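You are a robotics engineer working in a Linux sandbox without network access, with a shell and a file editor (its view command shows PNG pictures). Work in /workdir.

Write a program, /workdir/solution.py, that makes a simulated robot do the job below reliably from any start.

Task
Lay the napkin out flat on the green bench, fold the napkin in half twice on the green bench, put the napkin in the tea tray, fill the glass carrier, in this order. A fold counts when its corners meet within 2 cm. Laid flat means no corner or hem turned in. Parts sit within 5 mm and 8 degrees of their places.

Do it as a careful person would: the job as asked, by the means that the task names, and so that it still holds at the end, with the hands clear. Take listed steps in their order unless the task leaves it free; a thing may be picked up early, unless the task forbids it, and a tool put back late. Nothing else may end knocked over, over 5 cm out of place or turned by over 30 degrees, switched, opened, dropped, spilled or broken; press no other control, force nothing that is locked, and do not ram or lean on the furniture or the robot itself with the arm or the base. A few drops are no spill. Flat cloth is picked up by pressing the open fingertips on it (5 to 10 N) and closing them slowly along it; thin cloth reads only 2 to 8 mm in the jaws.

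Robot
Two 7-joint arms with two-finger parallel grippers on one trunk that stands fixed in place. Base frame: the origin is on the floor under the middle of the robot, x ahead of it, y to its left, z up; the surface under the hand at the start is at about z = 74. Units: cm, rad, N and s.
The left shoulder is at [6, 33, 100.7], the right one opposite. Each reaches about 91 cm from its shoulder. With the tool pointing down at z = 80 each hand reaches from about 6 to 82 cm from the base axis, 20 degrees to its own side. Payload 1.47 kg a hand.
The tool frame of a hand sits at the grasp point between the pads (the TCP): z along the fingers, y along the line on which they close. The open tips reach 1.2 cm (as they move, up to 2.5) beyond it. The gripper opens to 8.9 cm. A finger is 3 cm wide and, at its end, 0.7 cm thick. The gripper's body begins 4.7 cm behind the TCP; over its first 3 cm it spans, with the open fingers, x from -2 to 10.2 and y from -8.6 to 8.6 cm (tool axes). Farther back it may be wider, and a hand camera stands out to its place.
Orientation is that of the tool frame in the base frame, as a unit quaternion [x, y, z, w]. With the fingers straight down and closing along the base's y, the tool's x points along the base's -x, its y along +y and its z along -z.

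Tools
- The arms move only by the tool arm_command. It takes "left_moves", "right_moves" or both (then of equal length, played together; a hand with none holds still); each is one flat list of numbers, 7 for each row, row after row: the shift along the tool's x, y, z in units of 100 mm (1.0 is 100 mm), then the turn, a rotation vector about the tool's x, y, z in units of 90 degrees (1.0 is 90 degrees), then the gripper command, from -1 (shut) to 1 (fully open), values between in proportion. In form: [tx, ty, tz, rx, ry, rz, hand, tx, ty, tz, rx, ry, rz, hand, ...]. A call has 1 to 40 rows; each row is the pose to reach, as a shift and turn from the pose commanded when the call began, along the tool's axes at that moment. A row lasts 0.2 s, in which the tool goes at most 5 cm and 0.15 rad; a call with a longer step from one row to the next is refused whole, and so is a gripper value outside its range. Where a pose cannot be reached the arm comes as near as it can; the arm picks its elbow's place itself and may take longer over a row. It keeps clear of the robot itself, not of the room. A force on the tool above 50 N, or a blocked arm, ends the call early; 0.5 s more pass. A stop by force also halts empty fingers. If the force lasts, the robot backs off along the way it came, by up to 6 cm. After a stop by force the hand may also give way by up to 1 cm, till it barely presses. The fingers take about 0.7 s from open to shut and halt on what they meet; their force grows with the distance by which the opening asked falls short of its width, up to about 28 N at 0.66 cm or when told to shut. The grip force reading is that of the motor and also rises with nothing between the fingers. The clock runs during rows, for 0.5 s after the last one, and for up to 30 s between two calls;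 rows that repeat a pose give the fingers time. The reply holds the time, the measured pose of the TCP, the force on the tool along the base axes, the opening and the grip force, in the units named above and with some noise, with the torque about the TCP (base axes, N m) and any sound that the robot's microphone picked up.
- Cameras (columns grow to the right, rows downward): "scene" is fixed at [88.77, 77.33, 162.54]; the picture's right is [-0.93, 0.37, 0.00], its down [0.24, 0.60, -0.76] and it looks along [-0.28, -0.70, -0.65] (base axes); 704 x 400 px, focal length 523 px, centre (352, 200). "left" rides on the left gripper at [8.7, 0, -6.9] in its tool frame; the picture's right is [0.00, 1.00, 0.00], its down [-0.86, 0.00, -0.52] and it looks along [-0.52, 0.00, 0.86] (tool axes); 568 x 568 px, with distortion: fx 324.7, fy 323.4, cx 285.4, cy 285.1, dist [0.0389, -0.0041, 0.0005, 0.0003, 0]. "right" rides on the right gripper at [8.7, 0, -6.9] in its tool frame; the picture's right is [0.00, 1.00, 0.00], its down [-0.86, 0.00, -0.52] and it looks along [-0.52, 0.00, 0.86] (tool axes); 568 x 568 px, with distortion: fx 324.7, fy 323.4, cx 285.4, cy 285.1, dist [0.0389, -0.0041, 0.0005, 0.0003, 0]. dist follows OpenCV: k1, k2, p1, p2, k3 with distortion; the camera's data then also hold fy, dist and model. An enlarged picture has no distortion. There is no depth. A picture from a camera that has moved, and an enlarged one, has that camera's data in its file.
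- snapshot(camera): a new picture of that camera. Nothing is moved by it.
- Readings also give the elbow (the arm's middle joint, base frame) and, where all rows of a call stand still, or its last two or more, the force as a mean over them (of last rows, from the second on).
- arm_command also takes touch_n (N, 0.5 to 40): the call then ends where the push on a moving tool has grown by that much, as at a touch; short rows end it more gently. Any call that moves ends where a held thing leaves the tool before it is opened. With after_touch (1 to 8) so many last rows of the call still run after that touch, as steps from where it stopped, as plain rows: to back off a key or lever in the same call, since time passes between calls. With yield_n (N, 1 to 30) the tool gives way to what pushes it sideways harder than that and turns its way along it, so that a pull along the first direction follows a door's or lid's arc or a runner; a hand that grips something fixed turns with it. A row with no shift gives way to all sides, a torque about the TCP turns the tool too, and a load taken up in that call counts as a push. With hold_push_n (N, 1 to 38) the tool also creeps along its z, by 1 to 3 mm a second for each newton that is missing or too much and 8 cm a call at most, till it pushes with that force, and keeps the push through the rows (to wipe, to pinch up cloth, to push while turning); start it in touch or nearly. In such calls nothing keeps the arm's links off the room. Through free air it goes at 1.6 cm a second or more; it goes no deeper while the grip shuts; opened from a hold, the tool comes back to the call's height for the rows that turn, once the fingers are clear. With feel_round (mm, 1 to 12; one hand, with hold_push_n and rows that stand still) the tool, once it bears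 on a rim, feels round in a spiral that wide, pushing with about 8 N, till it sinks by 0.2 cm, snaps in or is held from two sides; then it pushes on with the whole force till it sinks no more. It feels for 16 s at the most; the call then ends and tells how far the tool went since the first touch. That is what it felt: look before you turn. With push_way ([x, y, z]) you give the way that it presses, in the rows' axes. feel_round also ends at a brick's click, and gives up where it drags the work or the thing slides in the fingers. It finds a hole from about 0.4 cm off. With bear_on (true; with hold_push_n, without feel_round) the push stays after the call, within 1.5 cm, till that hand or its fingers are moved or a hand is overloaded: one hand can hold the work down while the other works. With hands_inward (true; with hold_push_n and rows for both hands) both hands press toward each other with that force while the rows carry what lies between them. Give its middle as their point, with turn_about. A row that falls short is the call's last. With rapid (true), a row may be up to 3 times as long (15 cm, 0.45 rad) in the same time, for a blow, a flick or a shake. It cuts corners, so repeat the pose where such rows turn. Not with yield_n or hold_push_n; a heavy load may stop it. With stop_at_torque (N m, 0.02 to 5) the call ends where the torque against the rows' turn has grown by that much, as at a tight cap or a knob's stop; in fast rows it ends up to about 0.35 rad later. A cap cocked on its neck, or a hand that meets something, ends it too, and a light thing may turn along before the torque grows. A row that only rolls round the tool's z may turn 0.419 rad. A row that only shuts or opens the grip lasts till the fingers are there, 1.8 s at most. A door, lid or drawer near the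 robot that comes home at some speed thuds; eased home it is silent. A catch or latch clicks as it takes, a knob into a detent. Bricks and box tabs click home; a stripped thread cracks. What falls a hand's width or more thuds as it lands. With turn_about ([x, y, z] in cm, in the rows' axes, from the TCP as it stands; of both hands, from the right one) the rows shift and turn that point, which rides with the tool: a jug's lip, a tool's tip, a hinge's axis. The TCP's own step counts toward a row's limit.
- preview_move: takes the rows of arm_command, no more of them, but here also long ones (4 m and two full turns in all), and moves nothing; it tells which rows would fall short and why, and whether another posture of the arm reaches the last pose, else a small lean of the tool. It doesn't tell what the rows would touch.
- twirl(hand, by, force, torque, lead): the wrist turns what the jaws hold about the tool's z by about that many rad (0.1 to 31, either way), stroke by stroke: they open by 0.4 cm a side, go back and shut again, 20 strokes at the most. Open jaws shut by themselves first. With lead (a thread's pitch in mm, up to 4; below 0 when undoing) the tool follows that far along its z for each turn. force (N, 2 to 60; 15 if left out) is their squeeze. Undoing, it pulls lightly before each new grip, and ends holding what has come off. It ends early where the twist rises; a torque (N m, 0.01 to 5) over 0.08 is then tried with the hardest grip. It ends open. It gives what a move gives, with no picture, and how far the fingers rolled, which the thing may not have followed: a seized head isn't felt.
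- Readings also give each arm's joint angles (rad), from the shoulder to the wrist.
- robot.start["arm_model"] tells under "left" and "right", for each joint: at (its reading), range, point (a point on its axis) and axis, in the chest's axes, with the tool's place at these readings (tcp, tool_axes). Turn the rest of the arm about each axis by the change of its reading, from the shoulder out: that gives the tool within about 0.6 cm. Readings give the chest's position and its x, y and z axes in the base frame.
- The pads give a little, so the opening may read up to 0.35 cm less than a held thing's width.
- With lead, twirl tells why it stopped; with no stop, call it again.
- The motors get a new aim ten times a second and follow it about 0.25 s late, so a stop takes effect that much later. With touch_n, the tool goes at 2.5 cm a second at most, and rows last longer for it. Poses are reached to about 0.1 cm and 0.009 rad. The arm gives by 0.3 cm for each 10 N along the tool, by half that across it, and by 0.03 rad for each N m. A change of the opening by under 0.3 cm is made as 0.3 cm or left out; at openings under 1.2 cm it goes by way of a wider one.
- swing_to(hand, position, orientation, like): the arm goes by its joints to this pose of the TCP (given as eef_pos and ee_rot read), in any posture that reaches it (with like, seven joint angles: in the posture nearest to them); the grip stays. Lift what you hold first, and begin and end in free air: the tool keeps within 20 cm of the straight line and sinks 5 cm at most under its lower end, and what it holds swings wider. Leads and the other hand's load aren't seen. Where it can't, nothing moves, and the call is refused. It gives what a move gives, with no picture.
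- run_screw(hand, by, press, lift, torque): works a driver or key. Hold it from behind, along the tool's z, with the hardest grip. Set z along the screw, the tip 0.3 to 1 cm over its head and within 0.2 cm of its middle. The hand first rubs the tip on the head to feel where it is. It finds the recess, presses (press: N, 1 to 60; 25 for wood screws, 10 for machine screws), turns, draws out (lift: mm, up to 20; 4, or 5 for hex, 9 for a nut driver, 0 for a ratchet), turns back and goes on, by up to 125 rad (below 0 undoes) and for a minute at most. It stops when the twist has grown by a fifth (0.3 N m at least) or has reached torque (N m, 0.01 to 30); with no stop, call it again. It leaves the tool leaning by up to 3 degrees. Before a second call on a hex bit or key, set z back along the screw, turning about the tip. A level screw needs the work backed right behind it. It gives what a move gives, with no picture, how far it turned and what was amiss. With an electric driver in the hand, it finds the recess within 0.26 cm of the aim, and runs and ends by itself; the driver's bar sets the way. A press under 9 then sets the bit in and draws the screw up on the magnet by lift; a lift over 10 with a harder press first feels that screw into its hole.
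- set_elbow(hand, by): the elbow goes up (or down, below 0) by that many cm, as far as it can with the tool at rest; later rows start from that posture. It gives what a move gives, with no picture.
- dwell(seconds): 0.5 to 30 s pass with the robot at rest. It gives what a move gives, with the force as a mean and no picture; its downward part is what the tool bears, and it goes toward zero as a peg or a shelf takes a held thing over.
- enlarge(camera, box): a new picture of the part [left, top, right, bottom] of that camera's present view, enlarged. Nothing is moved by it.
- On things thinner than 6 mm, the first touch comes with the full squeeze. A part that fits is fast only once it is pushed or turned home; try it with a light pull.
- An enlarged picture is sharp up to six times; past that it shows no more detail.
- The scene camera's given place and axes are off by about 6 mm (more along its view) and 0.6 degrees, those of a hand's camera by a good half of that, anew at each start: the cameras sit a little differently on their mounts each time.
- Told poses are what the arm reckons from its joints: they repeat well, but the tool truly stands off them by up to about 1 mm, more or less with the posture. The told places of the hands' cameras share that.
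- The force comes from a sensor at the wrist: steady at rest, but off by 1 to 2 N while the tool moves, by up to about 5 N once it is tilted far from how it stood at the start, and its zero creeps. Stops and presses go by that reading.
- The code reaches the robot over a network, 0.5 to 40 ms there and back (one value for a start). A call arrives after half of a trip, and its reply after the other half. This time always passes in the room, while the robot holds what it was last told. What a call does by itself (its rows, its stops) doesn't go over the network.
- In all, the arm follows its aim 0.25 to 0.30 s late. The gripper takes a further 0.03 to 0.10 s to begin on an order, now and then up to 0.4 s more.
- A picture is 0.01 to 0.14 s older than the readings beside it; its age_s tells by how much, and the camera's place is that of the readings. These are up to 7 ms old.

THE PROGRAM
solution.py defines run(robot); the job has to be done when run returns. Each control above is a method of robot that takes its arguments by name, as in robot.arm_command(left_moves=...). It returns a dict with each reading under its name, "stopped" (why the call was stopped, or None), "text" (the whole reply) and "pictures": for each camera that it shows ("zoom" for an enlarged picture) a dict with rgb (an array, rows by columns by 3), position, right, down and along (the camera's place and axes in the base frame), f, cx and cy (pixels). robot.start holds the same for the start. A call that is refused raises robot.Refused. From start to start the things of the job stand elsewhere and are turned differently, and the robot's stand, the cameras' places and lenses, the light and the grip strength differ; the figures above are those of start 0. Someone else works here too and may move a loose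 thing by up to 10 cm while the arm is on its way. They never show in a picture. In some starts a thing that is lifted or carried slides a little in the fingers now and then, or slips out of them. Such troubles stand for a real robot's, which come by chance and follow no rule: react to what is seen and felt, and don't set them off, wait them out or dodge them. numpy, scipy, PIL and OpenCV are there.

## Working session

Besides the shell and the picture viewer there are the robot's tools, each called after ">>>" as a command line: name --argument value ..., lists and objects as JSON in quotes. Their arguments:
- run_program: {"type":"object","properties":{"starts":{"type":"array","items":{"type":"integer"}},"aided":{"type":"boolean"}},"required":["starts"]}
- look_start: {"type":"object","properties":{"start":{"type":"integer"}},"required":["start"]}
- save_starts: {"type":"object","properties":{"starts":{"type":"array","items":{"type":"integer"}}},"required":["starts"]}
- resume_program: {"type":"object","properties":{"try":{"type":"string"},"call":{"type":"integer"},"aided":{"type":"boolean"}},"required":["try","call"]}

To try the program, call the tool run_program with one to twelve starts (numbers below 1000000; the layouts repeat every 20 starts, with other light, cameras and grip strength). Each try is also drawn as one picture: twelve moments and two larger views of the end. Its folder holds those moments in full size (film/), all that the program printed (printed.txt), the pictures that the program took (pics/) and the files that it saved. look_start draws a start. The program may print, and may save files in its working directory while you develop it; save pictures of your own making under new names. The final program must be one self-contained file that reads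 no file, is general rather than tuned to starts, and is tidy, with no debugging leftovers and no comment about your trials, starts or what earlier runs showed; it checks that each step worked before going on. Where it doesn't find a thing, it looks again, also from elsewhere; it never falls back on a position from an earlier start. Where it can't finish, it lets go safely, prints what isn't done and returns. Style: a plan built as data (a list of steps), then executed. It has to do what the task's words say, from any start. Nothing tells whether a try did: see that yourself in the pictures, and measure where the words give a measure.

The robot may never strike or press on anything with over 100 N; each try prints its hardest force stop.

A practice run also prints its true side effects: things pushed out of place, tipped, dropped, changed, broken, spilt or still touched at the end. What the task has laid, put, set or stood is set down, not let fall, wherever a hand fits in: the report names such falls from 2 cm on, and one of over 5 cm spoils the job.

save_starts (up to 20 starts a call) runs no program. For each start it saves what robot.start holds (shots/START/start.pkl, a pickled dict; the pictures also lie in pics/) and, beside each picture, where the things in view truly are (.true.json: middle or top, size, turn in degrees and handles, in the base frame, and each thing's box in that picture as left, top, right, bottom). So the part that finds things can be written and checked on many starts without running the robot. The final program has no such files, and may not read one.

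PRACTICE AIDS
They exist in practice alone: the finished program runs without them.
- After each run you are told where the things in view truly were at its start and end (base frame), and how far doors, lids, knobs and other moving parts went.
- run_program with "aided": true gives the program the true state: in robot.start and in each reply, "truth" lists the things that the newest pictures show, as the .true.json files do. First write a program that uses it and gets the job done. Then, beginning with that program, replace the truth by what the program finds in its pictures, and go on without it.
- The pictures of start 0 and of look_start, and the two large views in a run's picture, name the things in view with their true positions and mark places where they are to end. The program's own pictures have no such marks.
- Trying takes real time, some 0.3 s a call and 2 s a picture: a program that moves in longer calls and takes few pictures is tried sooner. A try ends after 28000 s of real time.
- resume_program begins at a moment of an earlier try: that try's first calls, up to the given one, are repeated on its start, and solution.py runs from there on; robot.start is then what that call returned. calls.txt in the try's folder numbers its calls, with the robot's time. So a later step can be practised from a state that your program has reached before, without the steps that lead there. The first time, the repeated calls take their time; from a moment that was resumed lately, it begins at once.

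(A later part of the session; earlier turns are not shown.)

```bash
cd /workdir; cat parts/p3*.py
```

```text
# ---------------------------------------------------------------- the napkin in a picture
@dataclass(eq=False)
class Tip:
    """A place on the napkin's outline where a hand could pinch it."""
    xy: np.ndarray
    hems: tuple             # headings of the outline from there, the anticlockwise one first
    cramped: tuple = (0, 0)  # for each hem, how far the outline strays from it where a pinch would be
    match: float = 0.0      # how well the checks there fit a corner of the napkin
    stripes: tuple = (0, 0)  # for each hem of that corner, 1 if it carries a stripe
    missing: float = None   # at a spread napkin's corner, how far the cloth stays short of it

    @property
    def is_corner(self):
        return self.match > 0.78

    @property
    def doubt(self):
        """0 for a clean corner of the napkin, more for one that is rumpled or turned in."""
        return min(4.0, 15 * max(0.0, 0.93 - self.match)) + 2 * max(0.0, (self.missing or 0.0) - 0.5)

    @property
    def opening(self):
        return (self.hems[1] - self.hems[0]) % 360

    @property
    def outward(self):
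        return self.hems[0] + self.opening / 2 + 180


@dataclass
class Weave:
    """Tells where the points of a spread layer of the napkin lie."""
    fit: RBFInterpolator
    middle: np.ndarray
    rows: tuple             # how many stripes there are each way
    crossings: int          # how many of their crossings were found

    def at(self, points):
        """The places of points, given in cm along the stripes from the middle, ahead and to the left."""
        return self.fit(self.middle + np.reshape(points, (-1, 2))).reshape(np.shape(points))


class Cloth:
    """The napkin as one map shows it: its mask, outline and tips."""

    def __init__(self, chart, front=0.0):
        self.chart = chart
        warm = (chart.blur(chart.pale, 0.08) > 0.065) & (chart.blur(chart.red - chart.blue, 0.08) > 0.04)
        red = chart.blur(chart.red, 0.15)
        dots = (red > 0.34) & (red - chart.blur(red, 1.0) > 0.08) & (chart.light > -1.2) & chart.seen
        mask = warm & (chart.light > -1.1) & chart.seen & (chart.grid[..., 0] > front)
        mask = ndimage.binary_opening(mask & (chart.distance(dots) < 4.0), iterations=2)
        self.mask = largest_patch(mask, dots)
        self.area = self.mask.sum() * chart.cell ** 2
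        self.found = self.area > 25 and dots[self.mask].mean() > 0.02
        if self.found:
            self.centre = chart.grid[self.mask].mean(0)
            self.outline = chart.outline(self.mask)
            fingers = (chart.light < -0.9) & (chart.blur(chart.blue - chart.red, 0.2) < 0.25)
            hidden = np.pad(~chart.seen[1:-1, 1:-1], 1, constant_values=True)
            hidden |= ndimage.binary_opening(fingers & ~self.mask, iterations=round(0.6 / chart.cell))
            self.whole = chart.distance(hidden)[self.mask].min() > 0.4

    def tips(self):
        """The pointed places of the outline."""
        line = self.outline
        ahead, behind = np.roll(line, -16, 0) - line, np.roll(line, 16, 0) - line
        angle = (heading(behind) - heading(ahead)) % 360
        sharpest = angle == ndimage.minimum_filter1d(angle, 21, mode="wrap")
        return [self.tip(index) for index in np.flatnonzero(sharpest & (angle < 140))]

    def edges(self):
        """Places all along the outline."""
        return [self.plain_tip(index) for index in range(0, len(self.outline), 30)]

    def corners(self):
        """Where the hems of a spread-out napkin meet or would meet, anticlockwise from near left."""
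        line, tips, corners = self.outline, self.tips(), []
        box = cv2.boxPoints(cv2.minAreaRect(line.astype(np.float32)))
        for way in sorted(heading(box - box.mean(0)), key=lambda way: (way - 90) % 360):
            index = (line @ unit(way)).argmax()
            arms = [line[(index + side * np.arange(45, 125)) % len(line)] for side in (1, -1)]
            ways = np.array([arm[40:].mean(0) - arm[:40].mean(0) for arm in arms])
            point = crossing(arms[0].mean(0), ways[0], arms[1].mean(0), ways[1])
            tip = min(tips, key=lambda tip: norm(tip.xy - point) - 2 * tip.match, default=None)
            missing = max(0.0, (point - line[index]) @ unit(way))
            if tip is None or (not tip.is_corner and missing > 1.0) or norm(tip.xy - point) > 3:
                tip = self.plain_tip(norm(line - point).argmin())
            if tip.match < 0.85 and missing < 1.6:
                tip = replace(tip, xy=point, cramped=(0, 0))
            hems = tip.hems if tip.match > 0.9 else tuple(heading(ways))
            corners.append(replace(tip, hems=hems, missing=missing))
        return corners

    @cached_property
    def weave(self):
        """The checks of the top layer, followed outward from the middle; None if they are not regular."""
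        red = self.chart.blur(self.chart.red, 0.3)
        peaks = self.mask & (red == ndimage.maximum_filter(red, round(2.2 / self.chart.cell))) & (red > 0.3)
        dots = cKDTree(self.chart.grid[peaks])
        if dots.n < 16:
            return None
        steps = CHECK * np.mgrid[-6:7, -6:7].reshape(2, -1).T
        places = dots.data[dots.query(self.centre)[1]] + steps @ unit(self.frame(0)[1] + np.array([0, 90]))
        for ring in (1, 2, 3, 4, 5, 6, 6, 6):
            gap, index = dots.query(places)
            near = (gap < 1.1) & (np.abs(steps).max(1) < (ring + 0.5) * CHECK)
            if near.sum() < 7:
                return None
            fit = RBFInterpolator(steps[near], dots.data[index[near]], smoothing=5)
            places = fit(steps)
        low, high = steps[near].min(0), steps[near].max(0)
        middles = square((low + high) / 2, 0, (CHECK - STRIPE) / 2)     # one of two opposite hems is striped
        return Weave(fit, middles[norm(fit(middles) - self.centre).argmin()],
                     tuple(np.rint((high - low) / CHECK + 1)), near.sum())

    def frame(self, way):
        """The middle, the turn (near to way) and the two sizes of the napkin, taken as a rectangle."""
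        turn = way + wrap(cv2.minAreaRect(self.outline.astype(np.float32))[2] - way, 90)
        axes = unit(turn + np.array([0, 90]))
        low, high = np.percentile(self.outline @ axes.T, (9, 91), axis=0)
        return (low + high) / 2 @ axes, turn, high - low

    def ends_of_side(self, way):
        """The two ends of that side of the napkin which faces a way, the right one first."""
        middle, turn, size = self.frame(way)
        axes, ends = unit(turn + np.array([0, 90])), []
        for side in (-1, 1):
            local = (self.outline - middle) @ axes.T * (1, side)
            short = size / 2 - local
            ahead, aside = (np.median(local[(np.abs(short[:, 1 - k] - 3.5) < 2) & (local[:, k] > 0), k]) for k in (0, 1))
            ends.append(middle + (ahead, side * aside) @ axes)
        return np.array(ends)

    def depth(self, point, way):
        """How far the outline lies from a point within it, going one way."""
        local = (self.outline - point) @ unit(way + np.array([0, 90])).T
        return np.median(local[(local[:, 0] > 0) & (np.abs(local[:, 1]) < 4), 0])

    def stray(self):
        """How far corners and hems lie from where the weave of a spread-out napkin puts them."""
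        weave = self.weave if self.area > 0.95 * NAPKIN ** 2 else None
        if weave is None or weave.rows != (10, 10) or weave.crossings < 95:
            return np.inf
        corners = square(0, 0, NAPKIN / 2)
        stray = cKDTree(self.outline).query(weave.at(np.linspace(corners, np.roll(corners, 1, 0), 30)))[0]
        trace("   weave", weave.crossings, "area", self.area / NAPKIN ** 2, "corners", stray[0], "hems", stray[3:-3].max(0))  # DBG
        return stray.max()

    def plain_tip(self, index):
        """The tip at an outline point, with the ways that the outline takes from there."""
        line = self.outline
        arms = [line[(index + way * np.arange(4, 64)) % len(line)] - line[index] for way in (1, -1)]
        hems = [heading(arm[20:40].mean(0) - arm[:15].mean(0)) for arm in arms]
        return Tip(line[index], tuple(hems), tuple(np.abs(arm @ unit(hem + 90)).mean()
                                                    for arm, hem in zip(arms, hems)))

    def tip(self, index):
        """Fit the checks beside an outline point to each kind of corner that the napkin has."""
        line = self.outline
        arms = [line[(index + way * np.arange(4, 24)) % len(line)] for way in (1, -1)]
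        ways = np.array([arm[10:].mean(0) - arm[:10].mean(0) for arm in arms])
        ways /= norm(ways)[:, None]
        tip = self.plain_tip(index)
        if not 45 < (heading(ways[1]) - heading(ways[0])) % 360 < 130:
            return tip
        point = crossing(arms[0].mean(0), ways[0], arms[1].mean(0), ways[1])
        if norm(point - tip.xy) < 0.6:
            tip.xy = point
        steps = np.arange(0.2, 3.9, 0.2)
        u, v = (axis.ravel() for axis in np.meshgrid(steps, steps))
        u, v = u[u + v < 6.0], v[u + v < 6.0]
        sides = [np.array([scale * unit(heading(way) + turn) for scale in (0.78, 0.9, 1.0, 1.08)
                           for turn in (-8, 0, 8)]) for way in ways]
        points = (tip.xy + u[:, None] * sides[0][:, None, None]
                  + v[:, None] * sides[1][None, :, None]).reshape(-1, len(u), 2)
        tone = np.interp(self.chart.sample(self.chart.red, points), (0.15, 0.31, 0.6), (0, 1, 2))
        tone -= tone.mean(1, keepdims=True)
        for first, second in itertools.product((0, 1), repeat=2):
            pattern = stripe_share(u, first) + stripe_share(v, second)
            pattern -= pattern.mean()
            match = (tone @ pattern / (norm(tone) * norm(pattern) + 1e-9)).max()
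            if match > tip.match:
                tip.match, tip.stripes = match, (second, first)
        return tip


def stripe_share(distance, hem_is_striped):
    """1 on a stripe and 0 between stripes, at a distance from a hem."""
    middle = STRIPE / 2 if hem_is_striped else CHECK - STRIPE / 2
    return np.clip((STRIPE / 2 - np.abs(wrap(distance - middle, CHECK))) / 0.3 + 0.5, 0, 1)
```

```bash
cd /workdir; cat parts/p4*.py parts/p5*.py
```

```text
# ---------------------------------------------------------------- tray, glasses and carrier in a picture
def edge_points(chart, mask, beside):
    """Points on the edge of a mask, only where it borders on the mask `beside`."""
    edge = mask & ~ndimage.binary_erosion(mask) | ~mask & ndimage.binary_dilation(mask)
    return chart.grid[edge & (chart.distance(beside) < 0.35) & (chart.distance(~chart.seen) > 0.5)]


def bare_bench(chart):
    return ((chart.blur(chart.pale, 0.1) < 0.05) & (chart.blur(chart.blue, 0.1) < 0.12)
            & (chart.light > -0.9) & chart.seen)


def fit_outline(distance, points, guesses):
    """The pose (x, y, turn) that puts most points on an outline, and which points these are."""
    guess = min(guesses, key=lambda pose: np.minimum(np.abs(distance(pose, points[::5])), 1).sum())
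    for slack in (0.4, 0.08):
        guess = optimize.least_squares(distance, guess, args=(points,), loss="cauchy",
                                       f_scale=slack, x_scale=(1, 1, 8), max_nfev=30).x
    return np.array([*guess[:2], wrap(guess[2], 90)]), np.abs(distance(guess, points)) < 0.2


def find_tray(view, near, half=40.0):
    """The tray's pose (x, y, turn), or None."""
    def blue_patch(chart):
        mask = (chart.blur(chart.blue - chart.red, 0.1) > 0.36) & chart.seen
        mask = ndimage.binary_opening(mask, iterations=2)
        return largest_patch(mask, mask)

    def distance(pose, points):
        foot, scale = chart.lifted(pose[:2], BENCH)
        rim = square_distance(points, pose[:2], pose[2], TRAY_HALF - TRAY_ROUND)
        base = square_distance(points, foot, pose[2], (TRAY_BASE - TRAY_ROUND) * scale)
        return np.minimum(rim, base) - TRAY_ROUND

    chart = Map(view, near, half, TRAY_RIM, cell=0.25)
    mask = blue_patch(chart)
    if mask.sum() * chart.cell ** 2 < 150:
        return None
    chart = Map(view, chart.grid[mask].mean(0), 24, TRAY_RIM)
    mask = blue_patch(chart)
    points = edge_points(chart, mask, bare_bench(chart))
    if len(points) < 900:
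        return None
    centre, _, turn = cv2.minAreaRect(chart.grid[mask].astype(np.float32))
    pose, fitting = fit_outline(distance, points, [np.array([*centre, turn])])
    return pose if fitting.mean() > 0.6 else None


def find_glasses(view, near, half=25.0):
    """The places of the glasses that stand on the bench, the clearest first."""
    chart = Map(view, near, half, GLASS_RIM)
    pale = chart.blur(chart.pale, 0.1)
    solid = ((chart.blur(pale, 0.15) > 0.082) | (chart.blur(chart.blue, 0.15) > 0.15)
             | (chart.light < -0.9) | ~chart.seen)
    clear = chart.distance(solid) > 0.35
    radius = norm(np.stack(np.mgrid[-34:35, -34:35], -1)) * chart.cell - GLASS_RADIUS
    inside, outside = ((np.abs(radius - side) < 0.2).astype(np.float32) for side in (-0.25, 0.25))
    response = cv2.filter2D(np.clip(pale, -0.03, 0.05), -1,
                            inside / inside.sum() - outside / outside.sum())
    peaks = (response == ndimage.maximum_filter(response, 21)) & (response > 0.005)
    shifts = np.stack(np.mgrid[-6:7, -6:7], -1).reshape(-1, 2)
    found = []
    for centre in chart.grid[peaks & (chart.blur(solid, 1.3) < 0.4)]:
        ways = unit(np.arange(0, 360, 5))
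        ways = ways[chart.sample(clear, centre + (GLASS_RADIUS + 0.3) * ways) > 0.5]
        if len(ways) < 36:
            continue
        for step in (0.07, 0.015):      # the mouth is paler than the bench round it
            centres = centre + step * shifts
            inner, outer = (chart.sample(pale, centres[:, None] + (GLASS_RADIUS + side) * ways)
                            for side in (-0.15, 0.15))
            contrast = np.tanh((inner - outer) / 0.03).mean(1)
            centre = centres[contrast.argmax()]
        if contrast.max() > 0.38:
            found.append((contrast.max(), centre))
        find_glasses.scores.append((contrast.max(), centre))  # DBG
    glasses = []
    for _, centre in sorted(found, key=lambda entry: -entry[0]):
        if all(norm(centre - other) > 1.8 * GLASS_RADIUS for other in glasses):
            glasses.append(centre)
    return glasses
find_glasses.scores = []  # DBG


def ring_places(carrier):
    return carrier[:2] + RING_OFFSET * unit(carrier[2] + np.array([45.0, 135.0, 225.0, 315.0]))


def find_carrier(view, near, half=25.0):
    """The carrier's pose (x, y, turn), or None."""
    def steel_in(chart, least):
        tint = chart.blur(chart.red - chart.blue, 0.15)
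        return ((chart.blur(chart.pale, 0.05) > least) & (np.abs(tint) < 0.15)
                & (chart.light > -1.0) & chart.seen)

    def distance(pose, points):
        places = ring_places(pose)
        rings, scale = chart.lifted(places, RING_HEIGHT)
        to_rings = np.abs(norm(points[:, None] - rings) - RING_RADIUS * scale) - WIRE * scale
        to_floors = norm(points[:, None] - places) - FLOOR_RADIUS
        return np.minimum(to_rings, to_floors).min(1)

    chart = Map(view, near, half, cell=0.2)
    steel = steel_in(chart, 0.08) & (chart.blur(chart.red, 0.5) < 0.175)
    lump = chart.blur(steel, 3.5) - chart.blur(~bare_bench(chart) & chart.seen, 9.0)
    if lump.max() < 0.2:
        return None
    centre = chart.grid[np.unravel_index(lump.argmax(), lump.shape)]
    chart = Map(view, centre, 15, BENCH + 0.2, cell=0.08)
    points = edge_points(chart, steel_in(chart, 0.06), bare_bench(chart))
    points = points[norm(points - centre) < 11.5]
    if len(points) < 400:
        return None
    guesses = [np.array([*(centre + shift), turn]) for turn in range(0, 90, 10)
               for shift in itertools.product(np.arange(-3, 3.1, 0.75), repeat=2)]
    pose, fitting = fit_outline(distance, points, guesses)
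    mouths, scale = chart.lifted(ring_places(pose), GLASS_RIM)
    on_glass = norm(points[:, None] - mouths).min(1) < (GLASS_RADIUS + 0.4) * scale
    find_carrier.last = (chart, points, fitting.mean(), fitting[fitting | ~on_glass].mean())  # DBG
    return pose if fitting.mean() > 0.42 and fitting[fitting | ~on_glass].mean() > 0.7 else None


def borne_out(poses):
    """Sightings of a thing, with None for those that differ from the newest; None if that stands alone."""
    newest = next((pose for pose in reversed(poses) if pose is not None), None)
    poses = [pose if pose is not None and norm(pose[:2] - newest[:2]) < 2.5 else None for pose in poses]
    return poses if sum(pose is not None for pose in poses) > 1 else None


def landmarks(view, tray, carrier):
    """Points of the tray, the carrier and the glasses that a view shows."""
    points = [at_height(glass, GLASS_RIM) for glass in find_glasses(view, view.place[:2], 35)]
    if carrier is not None:
        points += list(at_height(ring_places(carrier), (BENCH + RING_HEIGHT) / 2))
    if tray is not None:
        points += list(at_height(square(tray[:2], tray[2], TRAY_HALF), TRAY_RIM))
    return np.reshape(points, (-1, 3))


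def calibrate(sightings):
    """The errors of both hand cameras that make sightings (hand, view, landmarks) agree."""
    points = np.vstack([marks for _, _, marks in sightings])
    same = ((norm(points[:, None] - points) < 2.8) & (points[:, None, 2] == points[:, 2])).astype(float)
    same /= same.sum(1, keepdims=True)

    def disagreement(errors):
        mounts = dict(zip(HANDS, errors.reshape(2, 6)))
        places = []
        for hand, view, marks in sightings:
            true = View(view.picture, mounts[hand])
            rays = (marks - view.place) @ view.axes.T @ true.axes
            places.append(true.place + rays * (marks[:, 2:] - true.place[2]) / rays[:, 2:])
        places = np.vstack(places)[:, :2]
        return np.r_[(places - same @ places).ravel() / 0.06, errors / 0.4]

    errors = optimize.least_squares(disagreement, np.zeros(12), loss="soft_l1", f_scale=1.5).x
    calibrate.rms = 0.06 * np.sqrt(np.mean(disagreement(errors)[:-12] ** 2))  # DBG
    return dict(zip(HANDS, errors.reshape(2, 6)))


# ---------------------------------------------------------------- poses of a hand
@dataclass(frozen=True)
class Pose:
    """A hand's pose. The jaws close across yaw; lean is the way the fingers point off the vertical."""
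    x: float
    y: float
    z: float
    yaw: float = 90.0
    lean_x: float = 0.0
    lean_y: float = 0.0
    grip: float = OPEN

    @property
    def xy(self):
        return np.array([self.x, self.y])

    @property
    def place(self):
        return np.array([self.x, self.y, self.z])

    @property
    def lean(self):
        return np.array([self.lean_x, self.lean_y])

    @cached_property
    def axes(self):
        tilt = cv2.Rodrigues(np.radians([self.lean_y, -self.lean_x, 0.0]))[0]
        cos, sin = unit(self.yaw)
        return tilt @ np.array([[-cos, -sin, 0], [-sin, cos, 0], [0, 0, -1]])

    @property
    def tip(self):
        """The point between the fingertips."""
        return self.place + tip_length(self.grip) * self.axes[:, 2]

    @property
    def numbers(self):
        return np.array([self.x, self.y, self.z, self.yaw, self.lean_x, self.lean_y, self.grip])

    def but(self, xy=None, lean=None, **changes):
        if xy is not None:
            changes.update(x=xy[0], y=xy[1])
        if lean is not None:
            changes.update(lean_x=lean[0], lean_y=lean[1])
        return replace(self, **changes)

    def raised(self, height):
        return self.but(z=self.z + height)

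    def over(self, height, surface=BENCH):
        """The same pose with the lowest point of the fingertips that high over a surface."""
        down = np.abs(self.axes[2])
        return self.but(z=surface + height + down @ [1.0, self.grip / 2 + 0.5, tip_length(self.grip)])

    def tip_at(self, xy):
        """The same pose with the point between the fingertips over xy."""
        return self.but(xy=xy - tip_length(self.grip) * self.axes[:2, 2])


def tip_length(grip):
    """How far the fingertips reach beyond the TCP."""
    return np.interp(grip, (0, 2, 4.5, 6, 7.5, OPEN), (2.55, 2.55, 2.4, 2.15, 1.75, 1.2))


def wrist_of(hand, pose):
    along = pose.axes[:, 2]
    flange = pose.place - 24.7 * along
    across = SHOULDER[hand] - flange
    across = across - (across @ along) * along
    return flange + 7.6 * across / norm(across)


def bearing(hand, xy):
    return heading(xy - SHOULDER[hand][:2])


def elbow_of(hand, wrist):
    """The place of the elbow when it stands straight up between shoulder and wrist."""
    span = norm(wrist - SHOULDER[hand])
    way = (wrist - SHOULDER[hand]) / span
    up = np.array([0, 0, 1.0]) - way[2] * way
    along = np.clip((span ** 2 + 29.8 ** 2 - 35.1 ** 2) / (2 * span), -29.8, 29.8)
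    return SHOULDER[hand] + along * way + math.sqrt(29.8 ** 2 - along ** 2) * up / norm(up)


def within_reach(hand, pose):
    """Whether the arm takes this pose: wrist bent, last joint inside its range, camera off the bench."""
    wrist = wrist_of(hand, pose)
    forearm = wrist - elbow_of(hand, wrist)
    return (14 < norm(wrist - SHOULDER[hand]) < 62.7 and forearm @ pose.axes[:, 2] < 0.9 * norm(forearm)
            and norm((wrist - SHOULDER[hand])[:2]) > 10 and norm(pose.xy - SHOULDER[hand][:2]) > 24
            and 22 < pose.yaw - bearing(hand, pose.xy) < 338
            and pose.z + pose.axes[2] @ (10.9, 0, -6.3) > BENCH + 1.8)


def leant_to_reach(hand, pose):
    """The pose with as much outward lean added as the arm needs to reach it."""
    for extra in range(0, 60, 2):
        leant = pose.but(lean=pose.lean + extra * unit(bearing(hand, pose.xy)))
        if norm(wrist_of(hand, leant) - SHOULDER[hand]) < 61.5 or norm(leant.lean) > 52:
            break
    return leant


def tips_pose(hand, xy, height, yaw, grip=0.0, lean=(0, 0)):
    """The pose that has the fingertips this high over xy, leaning outward if the reach asks for it."""
    for extra in range(0, 60, 2):
        pose = Pose(0, 0, 0, yaw, *(lean + extra * unit(bearing(hand, xy))), grip).over(height).tip_at(xy)
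        if norm(wrist_of(hand, pose) - SHOULDER[hand]) < 61.5 or norm(pose.lean) > 52:
            break
    return pose


def hand_points(pose):
    """Points that fill the shape of the fingers, the gripper and its camera."""
    half, tip = pose.grip / 2, tip_length(pose.grip)
    flare = 5.0 + 0.8 * half
    boxes = [((-2.3, 2.3), (-flare, flare), (-8, -4.4)), ((-3.7, 3.7), (-5.2, 5.2), (-15, -8)),
             ((-5.6, -3.7), (-2.5, 2.5), (-12, -7.7)), ((7.4, 10.9), (-1.5, 1.5), (-10, -6.3)),
             ((3.7, 9), (0, 0), (-12, -12))]
    for side in (-1, 1):
        boxes += [((-1.5, 1.5), (side * half, side * (half + 0.7)), (tip - 0.8, tip)),
                  ((-1.5, 1.5), (side * half, side * (half + 1.4)), (-1.5, tip - 0.8)),
                  ((-1.8, 1.8), (side * half, side * (half + 3.0)), (-4.4, -2.5))]
    points = [np.stack(np.meshgrid(*[np.linspace(a, b, 1 + math.ceil(abs(b - a) / 1.6)) for a, b in box]), -1)
              for box in boxes]
    return pose.place + np.vstack([box.reshape(-1, 3) for box in points]) @ pose.axes.T


def arm_points(hand, pose):
    """Points along the middle of the wrist and the forearm, with the elbow up."""
    wrist = wrist_of(hand, pose)
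    stem = pose.place - np.arange(16, 29, 3)[:, None] * pose.axes[:, 2]
    return np.vstack([stem, np.linspace(wrist, elbow_of(hand, wrist), 12)])


def gap_between(poses):
    """The least distance between the two arms."""
    parts = [[(hand_points(poses[hand]), 0.3), (arm_points(hand, poses[hand]), 5.0)] for hand in HANDS]
    return min(cKDTree(a).query(b)[0].min() - ra - rb for (a, ra), (b, rb) in itertools.product(*parts))


def leant_apart(poses):
    """Poses with the wrists leant to their own sides, as far as is needed to keep the arms apart."""
    for extra in range(0, 36, 4):
        leant = {hand: leant_to_reach(hand, pose.but(lean_y=pose.lean_y - extra * SIDE[hand]))
                 for hand, pose in poses.items()}
        if len(poses) < 2 or gap_between(leant) > 6:
            break
    return leant


def clearance(pose, posts):
    """The least distance of a hand from upright cylinders, given as rows (x, y, radius, top)."""
    points = hand_points(pose)[:, None]
    beside, above = norm(points[..., :2] - posts[:, :2]) - posts[:, 2], points[..., 2] - posts[:, 3]
    outside = np.hypot(np.maximum(beside, 0), np.maximum(above, 0))
    return (outside + np.minimum(np.maximum(beside, above), 0)).min(initial=99.0)


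# ---------------------------------------------------------------- moving the arms
class Arms:
    """Moves both arms through poses and keeps their newest readings."""

    def __init__(self, robot):
        self.robot, self.reading = robot, robot.start
        self.grip = {hand: self.width(hand) if robot.start[hand + "_gripper_force"] < 8 else 0.0
                     for hand in HANDS}
        self.mounts = {hand: np.zeros(6) for hand in HANDS}
        self.aside = {"left": 36.0, "right": -45.0}     # y at which an idle hand waits

    def width(self, hand):
        return self.reading[hand + "_gripper_width"]

    def holds(self, hand):
        """Whether a hand is shut on something."""
        return self.grip[hand] == 0 and self.width(hand) > 0.07

    def force(self, hand):
        return np.array(self.reading[hand + "_wrist_force"])

    def pose(self, hand):
        place = np.array(self.reading[hand + "_eef_pos"], float)
        axes = Rotation.from_quat(self.reading[hand + "_ee_rot"]).as_matrix()
        lean = axes[:2, 2] / np.sinc(np.arccos(np.clip(-axes[2, 2], -1, 1)) / np.pi) * 180 / np.pi
        yaw = -heading((Pose(0, 0, 0, 0, *lean).axes.T @ axes)[:2, 0])
        roll = np.degrees(self.reading[hand + "_joint angles"][6]) * SIDE[hand]
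        rough = bearing(hand, place[:2]) + 180 + roll
        return Pose(*place, rough + wrap(yaw - rough), *lean, self.grip[hand])

    def look(self, hand):
        return View(self.robot.snapshot(camera=hand)["pictures"][hand], self.mounts[hand])

    def move(self, *stops, step=4.5, fast=False, **options):
        """Go through stops, each a dict of poses by hand, with "step" for its own cm per row.

        Returns why the move was stopped, or None.
        """
        now = {hand: self.pose(hand).numbers for hand in HANDS if any(hand in stop for stop in stops)}
        rows = []
        for stop in stops:
            goal = {hand: stop[hand].numbers if hand in stop else now[hand] for hand in now}
            count = stop.get("rows", 1)
            for hand in now:
                change = goal[hand] - now[hand]
                count = max(count, math.ceil(norm(change[:3]) / stop.get("step", 9.0 if fast else step)),
                            math.ceil(norm(change[3:6]) / (20 if fast else 7.5)))
            rows += [{hand: Pose(*(now[hand] + (goal[hand] - now[hand]) * (k + 1) / count)) for hand in now}
                     for k in range(count)]
            now = goal
        while rows:
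            count = 1
            while count < min(len(rows), 40) and all(
                    np.abs(pose.numbers - rows[0][hand].numbers)[3:6].sum() < 150
                    for hand, pose in rows[count].items()):
                count += 1
            part, rows = rows[:count], rows[count:]
            moves = {hand + "_moves": [number for row in part for number in self.row(hand, row[hand])]
                     for hand in now}
            try:
                self.reading = self.robot.arm_command(**moves, **options, **({"rapid": True} if fast else {}))
            except self.robot.Refused as refusal:
                trace("refused", refusal)  # DBG
                return str(refusal)
            trace_move(self, part[-1])  # DBG
            self.grip.update({hand: pose.grip for hand, pose in part[-1].items()})
            if self.reading["stopped"]:
                return self.reading["stopped"]
            if "out of reach" in self.reading["text"]:
                return "out of reach"
        return None

    def row(self, hand, goal):
        """A pose as a row of arm_command."""
        now = self.pose(hand)
        turn = Rotation.from_matrix(now.axes.T @ goal.axes).as_rotvec()
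        numbers = [*((goal.place - now.place) @ now.axes / 10), *(turn / (np.pi / 2)),
                   np.clip(2 * goal.grip / OPEN - 1, -1, 1)]
        return [float(number) for number in numbers]

    def arrived(self, poses, slack=0.5):
        return all(norm(self.pose(hand).place - pose.place) < slack
                   and norm((self.pose(hand).numbers - pose.numbers)[3:6]) < 4 for hand, pose in poses.items())

    def untwist(self, hand):
        """Swing an arm whose joints have drifted back to the posture with the elbow straight up."""
        joints = self.reading[hand + "_joint angles"]
        if self.holds(hand) or abs(joints[2]) < 0.7 and abs(joints[4]) < 1.4 and joints[5] > 0:
            return
        pose, side = self.pose(hand), SIDE[hand]
        way = bearing(hand, pose.xy)
        pose = pose.but(z=max(pose.z, CLEAR + 4), yaw=np.clip(pose.yaw, way + 40, way + 320))
        pose = leant_to_reach(hand, pose)
        like = np.radians([-side * way, 0, 0, 120, 0, 70, side * (pose.yaw - way - 180)])
        try:
            self.reading = self.robot.swing_to(hand=hand, position=pose.place.tolist(), like=like.tolist(),
                                               orientation=Rotation.from_matrix(pose.axes).as_quat().tolist())
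            trace_move(self, {hand: pose})  # DBG
        except self.robot.Refused as refusal:
            trace("refused swing", refusal)  # DBG
            return

    def least_gap(self, *stops):
        """The least distance between the arms on the way through stops."""
        now, gaps = {hand: self.pose(hand) for hand in HANDS}, []
        for stop in stops:
            goal = {**now, **stop}
            gaps += [gap_between({hand: Pose(*between(now[hand].numbers, goal[hand].numbers, share))
                                  for hand in HANDS}) for share in np.linspace(0, 1, 7)[1:]]
            now = goal
        return min(gaps)

    def route(self, poses):
        """Stops that lead to poses and keep the arms apart, by a bow to the side if need be; or None."""
        now = {hand: self.pose(hand) for hand in HANDS}
        need = min(5.0, gap_between(now), max(1.5, gap_between({**now, **poses}))) - 0.5
        for bow in (0, 8, 16):
            wide = [{hand: leant_to_reach(hand, ends[hand].but(y=ends[hand].y + bow * SIDE[hand]))
                     for hand in poses} for ends in (now, poses)]
            stops = wide * bool(bow) + [poses]
            if self.least_gap(*stops) > need:
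                return stops
        trace("   no route", self.least_gap(poses), need)  # DBG
        return None

    def withdraw(self):
        """Raise both hands, after drawing the left one out from under the right arm if it is there."""
        left, right = (self.pose(hand) for hand in HANDS)

        def stops(aside):
            drawn = {"left": left.but(y=left.y + aside, z=left.z + aside / 4), "right": right.raised(aside / 2)}
            return drawn, {hand: leant_to_reach(hand, pose.but(z=CLEAR)) for hand, pose in drawn.items()}

        self.move(*max(map(stops, (0, 8, 16, 24)), key=lambda way: min(4.0, self.least_gap(*way))), step=4.0)

    def park(self, hand):
        """Take a hand to the side, out of the other hand's way."""
        pose = Pose(38, self.aside[hand], CLEAR + 8, np.clip(self.pose(hand).yaw, 60, 270), grip=self.grip[hand])
        if norm(self.pose(hand).place - pose.place) > 2:
            self.travel({hand: pose}, make_way=False)

    def travel(self, poses, make_way=True):
        """Take hands to poses, over everything on the bench. Returns whether they got there."""
        high = poses
        if any(pose.z < CLEAR for pose in poses.values()):
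            high = leant_apart({hand: pose.but(z=max(pose.z, CLEAR)) for hand, pose in poses.items()})
        for _ in range(2):
            low = {hand: self.pose(hand) for hand in poses if self.pose(hand).z < CLEAR - 0.5}
            if low:
                self.move(leant_apart({hand: pose.but(z=CLEAR) for hand, pose in low.items()}), fast=True)
            for hand in HANDS:
                if make_way and hand not in poses and not self.holds(hand) and self.least_gap(high, poses) < 12:
                    self.park(hand)
            for hand in poses:
                self.untwist(hand)
            stops = self.route(high)
            if stops is None:
                return False
            if high != poses:
                stops += [high, {**poses, "step": 5.0}]
            if self.move(*stops, fast=True) is None and self.arrived(poses):
                return True
        return False
```

```bash
cd /workdir; cat parts/p6*.py parts/p7*.py
```

```text
# ---------------------------------------------------------------- what stands where
class Bench:
    """Finds the things on the bench and remembers where they were last seen."""

    def __init__(self, arms):
        self.arms = arms
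        self.napkin = self.tray = self.carrier = None
        self.glasses = []           # those that stand on the bench
        self.filled = set()         # the rings of the carrier that hold one
        self.front = 0.0            # x of the bench's front edge
        self.strays = []            # where the last view seemed to show a thing out of place
        self.known = False          # whether all this is up to date

    def posts(self, without=None):
        """Everything that a hand must keep clear of, as upright cylinders."""
        posts = [(*glass, GLASS_RADIUS, GLASS_RIM) for glass in self.glasses if glass is not without]
        posts += [(*ring, FLOOR_RADIUS, RING_HEIGHT + WIRE) for ring in ring_places(self.carrier)]
        posts += [(*ring_places(self.carrier)[ring], GLASS_RADIUS, GLASS_RIM + SEAT) for ring in self.filled]
        posts.append((*self.carrier[:2], 1.5, HANDLE_TOP - 0.3))
        corners = square(self.tray[:2], self.tray[2], TRAY_HALF - 0.4)
        for a, b in zip(corners, np.roll(corners, 1, 0)):
            posts += [(*point, 0.55, TRAY_RIM) for point in np.linspace(a, b, 26)[1:-1]]
        return np.array(posts)

    def surface(self, xy):
        """The height of what lies under a place."""
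        return TRAY_FLOOR if square_distance(xy, self.tray[:2], self.tray[2], TRAY_HALF) < 0 else BENCH

    def view_pose(self, hand, centre, height, yaw):
        """The pose, if any, that has the camera this high over a place and the fingers beside it."""
        for tilt in (16, 22, 10, 4):
            pose = Pose(0, 0, 0, yaw, *(-tilt * unit(yaw)))
            eye = at_height(centre + 0.01 * height * (tilt - 16) * unit(yaw), BENCH + height)
            pose = Pose(*(eye - pose.axes @ CAMERA), yaw, *pose.lean)
            if within_reach(hand, pose):
                return pose
        return None

    def view(self, hand, centre, height, yaws):
        """Look down on a place, from the first of the yaws that the arm reaches, else from nearer."""
        arms, other = self.arms, HANDS[hand == "left"]
        if not arms.holds(other) and norm(arms.pose(other).xy - centre) < 28:
            arms.park(other)
        for back, yaw in itertools.product(range(0, 30, 3), yaws):
            pose = self.view_pose(hand, centre - back * unit(bearing(hand, centre)), height, yaw)
            if pose is None or arms.holds(other) and gap_between({hand: pose, other: arms.pose(other)}) < 6:
                continue
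            if arms.travel({hand: pose.but(grip=0.0) if arms.holds(hand) else pose}):
                return arms.look(hand)
        raise Failure("no view of the bench could be reached")

    def handy_yaws(self, hand, yaws=(90, 180, 270)):
        return sorted(yaws, key=lambda yaw: abs(yaw - self.arms.pose(hand).yaw))

    def survey(self):
        """Find everything from several sides, and from that the errors of the hands' cameras."""
        scene = View(self.arms.robot.start["pictures"]["scene"])
        middle = np.array([50.0, -15.0])
        cloth = Cloth(Map(scene, middle, 45, BENCH + 2, cell=0.25))
        self.napkin = cloth.centre if cloth.found else middle
        tray, carrier = find_tray(scene, middle, 70), find_carrier(scene, middle, 45)
        tray = self.napkin - (0, 30) if tray is None else tray[:2]
        carrier = self.napkin + (0, 30) if carrier is None else carrier[:2]
        trace("scene", self.napkin, tray, carrier)  # DBG
        self.arms.aside["right"] = tray[1] - 4
        beside = np.array([(self.front_in(scene, self.napkin) + carrier[0]) / 2, carrier[1]])
        tour = [("left", beside, 36, 45), ("left", carrier, 24, 150), ("left", beside, 36, 260)]
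        turns = self.handy_yaws("right", (70, 270))
        tour += [("right", tray, 42, turns[0]), ("right", (tray + self.napkin) / 2, 30, 180),
                 ("right", self.napkin + (0, 6), 45, turns[1])]
        search = [("left", np.array([x, y]), 45, 180) for x, y in ((33, 15), (33, 0), (58, 20), (58, 0))]
        search += [("right", np.array([x, y]), 45, 180) for x, y in ((45, -55), (58, -35), (45, -15))]
        views = []
        for count, (hand, centre, height, yaw) in enumerate(tour + search, 1):
            views.append((hand, self.view(hand, centre, height, [yaw, 180])))
            if count >= len(tour) and self.take_stock(views):
                self.known = True
                return
        raise Failure("the tray, the carrier or the glasses were not found")

    def take_stock(self, views):
        """Calibrate the cameras on these views and note what they show. True if nothing is missing."""
        trays, carriers = ([find(view, view.place[:2], 35) for _, view in views] for find in (find_tray, find_carrier))
        trays, carriers = borne_out(trays), borne_out(carriers)
        if trays is None or carriers is None:
            return False
        self.arms.mounts = calibrate([(hand, view, landmarks(view, tray, carrier))
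                                      for (hand, view), tray, carrier in zip(views, trays, carriers)])
        views = [View(view.picture, self.arms.mounts[hand]) for hand, view in views]
        trays, carriers = ([pose for view, rough in zip(views, roughs) if rough is not None
                            and (pose := find(view, rough[:2], 25)) is not None]
                           for find, roughs in ((find_tray, trays), (find_carrier, carriers)))
        if not trays or not carriers:
            return False
        self.tray = trays[0]
        self.note_carrier(carriers[0])
        seen = np.reshape([glass for view in views for glass in find_glasses(view, view.place[:2], 35)
                           if norm(glass - ring_places(self.carrier)).min() > 4.5], (-1, 2))
        self.glasses = []
        for glass in seen:
            same = seen[norm(seen - glass) < 1]
            if len(same) > 1 and all(norm(glass - known) > 4 for known in self.glasses):
                self.glasses.append(same.mean(0))
        self.front = min(self.front_in(view, view.place[:2]) for view in views)
        trace("stock", self.arms.mounts, "rms %.3f" % calibrate.rms, self.tray, self.carrier, self.glasses, self.front)  # DBG
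        return len(self.glasses) + len(self.filled) >= 4

    def front_in(self, view, near):
        """The least x at which a view shows the green bench."""
        chart = Map(view, near, 40, cell=0.5)
        green = ndimage.binary_opening(bare_bench(chart), iterations=2)
        return chart.grid[largest_patch(green, green)][:, 0].min(initial=near[0])

    def note_carrier(self, pose):
        """Note the carrier's pose, with its rings numbered as before. Returns whether it has stayed put."""
        old = pose if self.carrier is None else self.carrier
        self.carrier = np.array([*pose[:2], old[2] + wrap(pose[2] - old[2], 90)])
        return norm(ring_places(self.carrier) - ring_places(old)).max() < 2

    def shows_stray(self, view):
        """Follow the tray in a view. Returns whether it seems to show a glass or the carrier in a new place."""
        near = view.place[:2]
        tray, carrier = find_tray(view, near), find_carrier(view, near, 35)
        if tray is not None and norm(tray[:2] - self.tray[:2]) > 0.6:
            trace("   tray now", tray, self.tray)  # DBG
            self.tray = tray
        known, before = np.vstack([*self.glasses, ring_places(self.carrier)]), self.strays
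        # Seen aslant, the foot of a glass can pass for its mouth.
        self.strays = [glass for glass in find_glasses(view, near, 35)
                       if 1.5 + 0.2 * norm(glass - near) < norm(glass - known).min() < 12]
        if carrier is not None and 1.5 < norm(carrier[:2] - self.carrier[:2]) < 15:
            self.strays.append(carrier[:2])
        if self.strays: trace("   strays", self.strays, near)  # DBG
        if any(norm(place - other) < 1.5 for place in self.strays for other in before):
            raise Moved("a glass or the carrier has been moved")
        return bool(self.strays)

    def see_napkin(self, hand="right", whole=True, height=45.0, z=BENCH + 0.2):
        """The napkin as seen from above, whole if it can be."""
        best = None
        for attempt, shift in enumerate([(0, 0), (0, 0), (8, 0), (-8, 0), (0, -20), (0, 20)]):
            order = np.roll(self.handy_yaws(hand), -attempt)
            view = self.view(hand, self.napkin + shift, height + 3 * min(attempt, 2), order)
            if self.shows_stray(view) and attempt == 0:
                continue
            cloth = Cloth(Map(view, view.place[:2], 40, z, cell=0.2))
            if cloth.found:
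                self.napkin = (cloth.outline.min(0) + cloth.outline.max(0)) / 2
                cloth = Cloth(Map(view, self.napkin, 28, z), self.front + 1.5)
                trace_cloth(cloth)  # DBG
                if cloth.found and (cloth.whole or not whole):
                    return cloth
                if cloth.found and best is not None:
                    return max(best, cloth, key=lambda seen: seen.area)
                best = cloth if cloth.found else None
        raise Failure("the napkin was not found")

    def see_both_ways(self, height=42.0, z=BENCH + 0.2):
        """The napkin from above with the hand turned two opposite ways, so that the camera's errors cancel."""
        views = [self.view("right", self.napkin, height, [yaw]) for yaw in self.handy_yaws("right", (90, 270))]
        cloths = [Cloth(Map(view, self.napkin, 26, z), self.front + 1.5) for view in views]
        if not all(cloth.found for cloth in cloths):
            raise Failure("the napkin is no longer where it lay")
        for cloth in cloths: trace_cloth(cloth, "both")  # DBG
        return cloths

    def free_spot(self):
        """The centre and turn at which the flat napkin has most room and is well in reach."""
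        posts = self.posts()
        nearest = max(32.0, self.front + 3.0) + NAPKIN / 2
        margins = posts[:, 2] + 0.8 * (posts[:, 3] > TRAY_RIM)

        def merit(spot):
            room = (square_distance(posts[:, :2], spot[:2], spot[2], NAPKIN / 2) - margins).min()
            return min(room, 2 + 0.2 * (room - 2)) - 0.1 * (spot[0] - nearest) - 0.04 * abs(spot[2])

        spots = itertools.product(nearest + np.arange(0, 4, 1.5),
                                  np.arange(self.tray[1] + 24, self.tray[1] + 48, 0.25), range(-10, 11, 2))
        spot = max(map(np.array, spots), key=merit)
        return spot[:2], spot[2]


# ---------------------------------------------------------------- pinching cloth
PINCH = 3.2                         # opening of the jaws for a pinch at a corner: a wider pleat turns the hem in
SPREAD = 0.6                        # the jaws open this much wider to draw the pleat flat again
ALONG, INSIDE = 2.2, 1.6            # the middle of that pinch: along one hem, and in from it
LEANS = sorted(range(-42, 43, 7), key=abs)


@dataclass(eq=False)
class Hold:
    """How a hand takes the napkin: its pose with the open fingertips on the cloth."""
    pose: Pose
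    cost: float = 0.0
    tip: Tip = None
    way: float = None       # heading of the finger that moves; None if both close on the middle
    trail: float = 0.0      # how far the fingers lean back along the cloth as they lay it down

    @property
    def pleat(self):
        return (self.pose.grip + EXP["extra"] * (self.pose.grip > 6)) / 2

    def outward(self, pose):
        """The way in which the moving finger opens when the hand is at a pose."""
        return np.zeros(2) if self.way is None else unit(self.way + pose.yaw - self.pose.yaw)

    def with_jaws(self, pose, grip):
        """A pose with the jaws opened or shut."""
        return pose.but(xy=pose.xy + self.outward(pose) * (grip - pose.grip) / 2, grip=grip)

    def carried_to(self, pose):
        """The hold after the shut hand has carried it to a pose."""
        turn, pose = pose.yaw - self.pose.yaw, self.with_jaws(pose, self.pose.grip)
        tip = replace(self.tip, xy=pose.tip[:2] + turned(self.tip.xy - self.pose.tip[:2], turn),
                      hems=tuple(hem + turn for hem in self.tip.hems))
        return Hold(pose, 0.0, tip, self.way + turn)


class Fingers:
    """Pinches pleats in the napkin, and lets them go again."""

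    def __init__(self, arms, bench):
        self.arms, self.bench = arms, bench

    def pressing(self, hand, xy, yaw, grip, leans=LEANS, play=2.0):
        """The most upright hold, if any, with both fingertips on the bench or in the tray and room for the hand."""
        posts, holds, tray = self.bench.posts(), [], self.bench.tray
        fingers = xy + np.linspace(-0.5, 0.5, 5)[:, None] * (grip + 1.4) * unit(yaw + 90)
        outside = square_distance(fingers, tray[:2], tray[2], TRAY_HALF)
        if outside.min() < 0 and outside.max() > -1:
            return None
        yaw = bearing(hand, xy) + (yaw - bearing(hand, xy)) % 360
        for lean in leans:
            pose = Pose(0, 0, 0, yaw, *(lean * unit(yaw)), grip).over(0, self.bench.surface(xy)).tip_at(xy)
            ends = [pose.but(xy=pose.xy + side * play * unit(yaw + 90)) for side in (1, -1)]
            if len(holds) < 3 and all(within_reach(hand, end) for end in ends + [pose.over(6)]):
                room = clearance(pose, posts)
                holds.append(Hold(pose, abs(lean) / 20 + 2 * max(0.0, 1.0 - room) if room > 0.25 else np.inf))
        best = min(holds, key=lambda hold: hold.cost, default=None)
        return best if best and np.isfinite(best.cost) else None

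    def options(self, hand, tip):
        """The ways for a hand to pinch a tip, with the jaws closing along one of its hems."""
        holds, wider = [], 0.0 if tip.is_corner or tip.missing is not None else 1.3
        for side, turn in itertools.product((0, 1), (90, 270)):
            hem = tip.hems[side]
            xy = tip.xy + (ALONG + 0.8 * wider) * unit(hem) + INSIDE * unit(hem + 90 - 180 * side)
            hold = self.pressing(hand, xy, hem + 180 + turn, PINCH + wider)
            if hold:
                cost = hold.cost + abs(hold.pose.yaw - 150) / 400 + 2 * tip.cramped[side]
                holds.append(Hold(hold.pose, cost, tip, hem + 180))
        return holds

    def aim(self, hand, hold):
        """The hold corrected by a close look, or None if the cloth is no longer there."""
        cloth = Cloth(Map(self.arms.look(hand), hold.tip.xy, 12, BENCH + 0.2, cell=0.06))
        trace_cloth(cloth, "aim", [hold.tip.xy, hold.pose.tip[:2]])  # DBG
        if not cloth.found:
            return None
        tips = [tip for tip in cloth.tips() if tip.is_corner
                and norm(tip.xy - hold.tip.xy) < (2.5 if tip.match > 0.9 else 1.2)]
        places = np.array([tip.xy for tip in tips]) if tips else cloth.outline
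        shift = places[norm(places - hold.tip.xy).argmin()] - hold.tip.xy
        trace("   aim", hand, shift, [round(t.match, 2) for t in tips])  # DBG
        if norm(shift) > 2.5:
            return None
        if not tips:        # an edge that stands off the bench shows aside
            shift = shift * (0.0 if hold.tip.is_corner else 0.5)
        aimed = replace(hold, tip=replace(hold.tip, xy=hold.tip.xy + shift),
                        pose=hold.pose.but(xy=hold.pose.xy + shift))
        return aimed if clearance(aimed.pose, self.bench.posts()) > 0.15 else hold

    def approach(self, holds):
        """Bring the hands over their holds."""
        return self.arms.travel({hand: hold.pose.over(5.5) for hand, hold in holds.items()})

    def touch_down(self, poses, thickness=0.05):
        """Set the fingertips on the cloth. Returns the poses that the hands then have, or None."""
        if self.arms.move({hand: pose.raised(1.4) for hand, pose in poses.items()},
                          {**{hand: pose.raised(thickness) for hand, pose in poses.items()}, "step": 0.5}):
            return None
        return {hand: self.arms.pose(hand) for hand in poses}

    def pinch(self, holds):
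        """Press the fingertips on the cloth, close them and lift a little. Returns the holds that took."""
        arms, down = self.arms, self.touch_down({hand: hold.pose for hand, hold in holds.items()})
        if down:
            shut = {hand: holds[hand].with_jaws(pose, 0.0) for hand, pose in down.items()}
            arms.move({**down, "rows": 3}, {**shut, "rows": 4}, hold_push_n=7)
        arms.move({hand: arms.pose(hand).raised(2.5) for hand in holds}, step=1.5)
        trace("   lifted", [arms.width(h) for h in holds])  # DBG
        weak = {hand: arms.pose(hand).but(grip=2.0) for hand in holds if arms.holds(hand) and arms.width(hand) < 0.1}
        if weak:
            arms.move({**weak, "rows": 2})
        return self.still_held(holds)

    def rake(self, holds, grip):
        """Press the open fingertips on the cloth and close them so far that it stands up between them."""
        arms, down = self.arms, self.touch_down({hand: hold.pose for hand, hold in holds.items()}, 0.25)
        if down:
            grips = [between(EXP["open2"], grip, share) for share in (0, 0, 0, 0.15, 0.3, 0.45, 0.6, 0.8, 1, 1)]
            arms.move(*({hand: holds[hand].with_jaws(pose, grip).raised(tip_length(grip) - tip_length(EXP["open2"]))
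                         for hand, pose in down.items()} for grip in grips), hold_push_n=EXP["push2"])
            trace_gaps("   gathered %s" % [(arms.width(h), arms.force(h)[2]) for h in holds])  # DBG
            arms.move({hand: arms.pose(hand).raised(0.5 + 0.03 * arms.force(hand)[2]) for hand in holds})
        return down

    def gather(self, holds):
        """Pinch several layers at once. The jaws shut off the bench, or they would squeeze the lowest one out."""
        arms = self.arms
        if (not EXP["extra"] or self.rake(holds, OPEN - EXP["extra"])) and self.rake(holds, EXP["near"]):
            arms.move({hand: arms.pose(hand).but(grip=0.0).over(EXP["free2"]) for hand in holds})
            trace_gaps("   shut %s" % [arms.width(h) for h in holds])  # DBG
        return self.still_held(holds)

    def still_held(self, holds):
        return {hand: hold for hand, hold in holds.items() if self.arms.holds(hand)}

    def iron(self, holds, pull=0.0):
        """Press the pleats on the bench and open the fingers on them, which draws them flat; then pull."""
        arms = self.arms
        arms.move({hand: arms.pose(hand).over(0.1, self.bench.surface(arms.pose(hand).tip[:2])) for hand in holds},
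                  step=0.8)
        down = {hand: arms.pose(hand) for hand in holds}
        spread = {hand: hold.with_jaws(down[hand], hold.pose.grip + SPREAD).but(z=down[hand].z - 0.25)
                  for hand, hold in holds.items()}
        pulled = {hand: pose.but(xy=pose.xy + pull * holds[hand].outward(pose)) for hand, pose in spread.items()}
        arms.move({**down, "rows": 2}, {**spread, "rows": 4}, {**pulled, "step": 0.9}, hold_push_n=4)
        trace("   ironed", [(arms.pose(h).z, arms.force(h)) for h in holds])  # DBG
        arms.move({hand: arms.pose(hand).over(5) for hand in holds}, step=2.0)

    def stroke(self, strokes, push=4.0):
        """Press shut fingers on the cloth and slide it, each hand from one place to another."""
        poses = {}
        for hand, (start, end) in strokes.items():
            holds = [self.pressing(hand, start, yaw, 0.0) for yaw in range(0, 360, 30)]
            holds = [hold for hold in holds if hold and clearance(hold.pose.tip_at(end), self.bench.posts()) > 0.25]
            if holds:
                poses[hand] = min(holds, key=lambda hold: hold.cost + abs(hold.pose.yaw - 150) / 100).pose
        trace("   stroke", {h: (strokes[h][1] - strokes[h][0], p.numbers[3:6]) for h, p in poses.items()})  # DBG
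        arms = self.arms
        if poses and arms.travel({hand: pose.over(4) for hand, pose in poses.items()}):
            down = self.touch_down(poses)
            if down:
                arms.move({**down, "rows": 3}, {**{hand: pose.tip_at(strokes[hand][1]) for hand, pose in down.items()},
                                                "step": 0.8}, hold_push_n=push)
                trace("   stroked", [arms.force(h) for h in poses])  # DBG
            arms.move({hand: arms.pose(hand).raised(3) for hand in poses}, step=1.5)

    def give_up(self):
        """Lower whatever cloth is still held as far as there is room, and let it go."""
        arms, low = self.arms, {}
        for hand in filter(arms.holds, HANDS):
            pose, posts = arms.pose(hand), self.bench.posts()
            low[hand] = next((pose.over(height) for height in (1, 3, 6, 10, 15)
                              if clearance(pose.over(height).but(grip=3), posts) > 1), pose)
        if low:
            arms.move(low, step=3.0)
            arms.move({**{hand: arms.pose(hand).but(grip=3.0) for hand in low}, "rows": 2})
```

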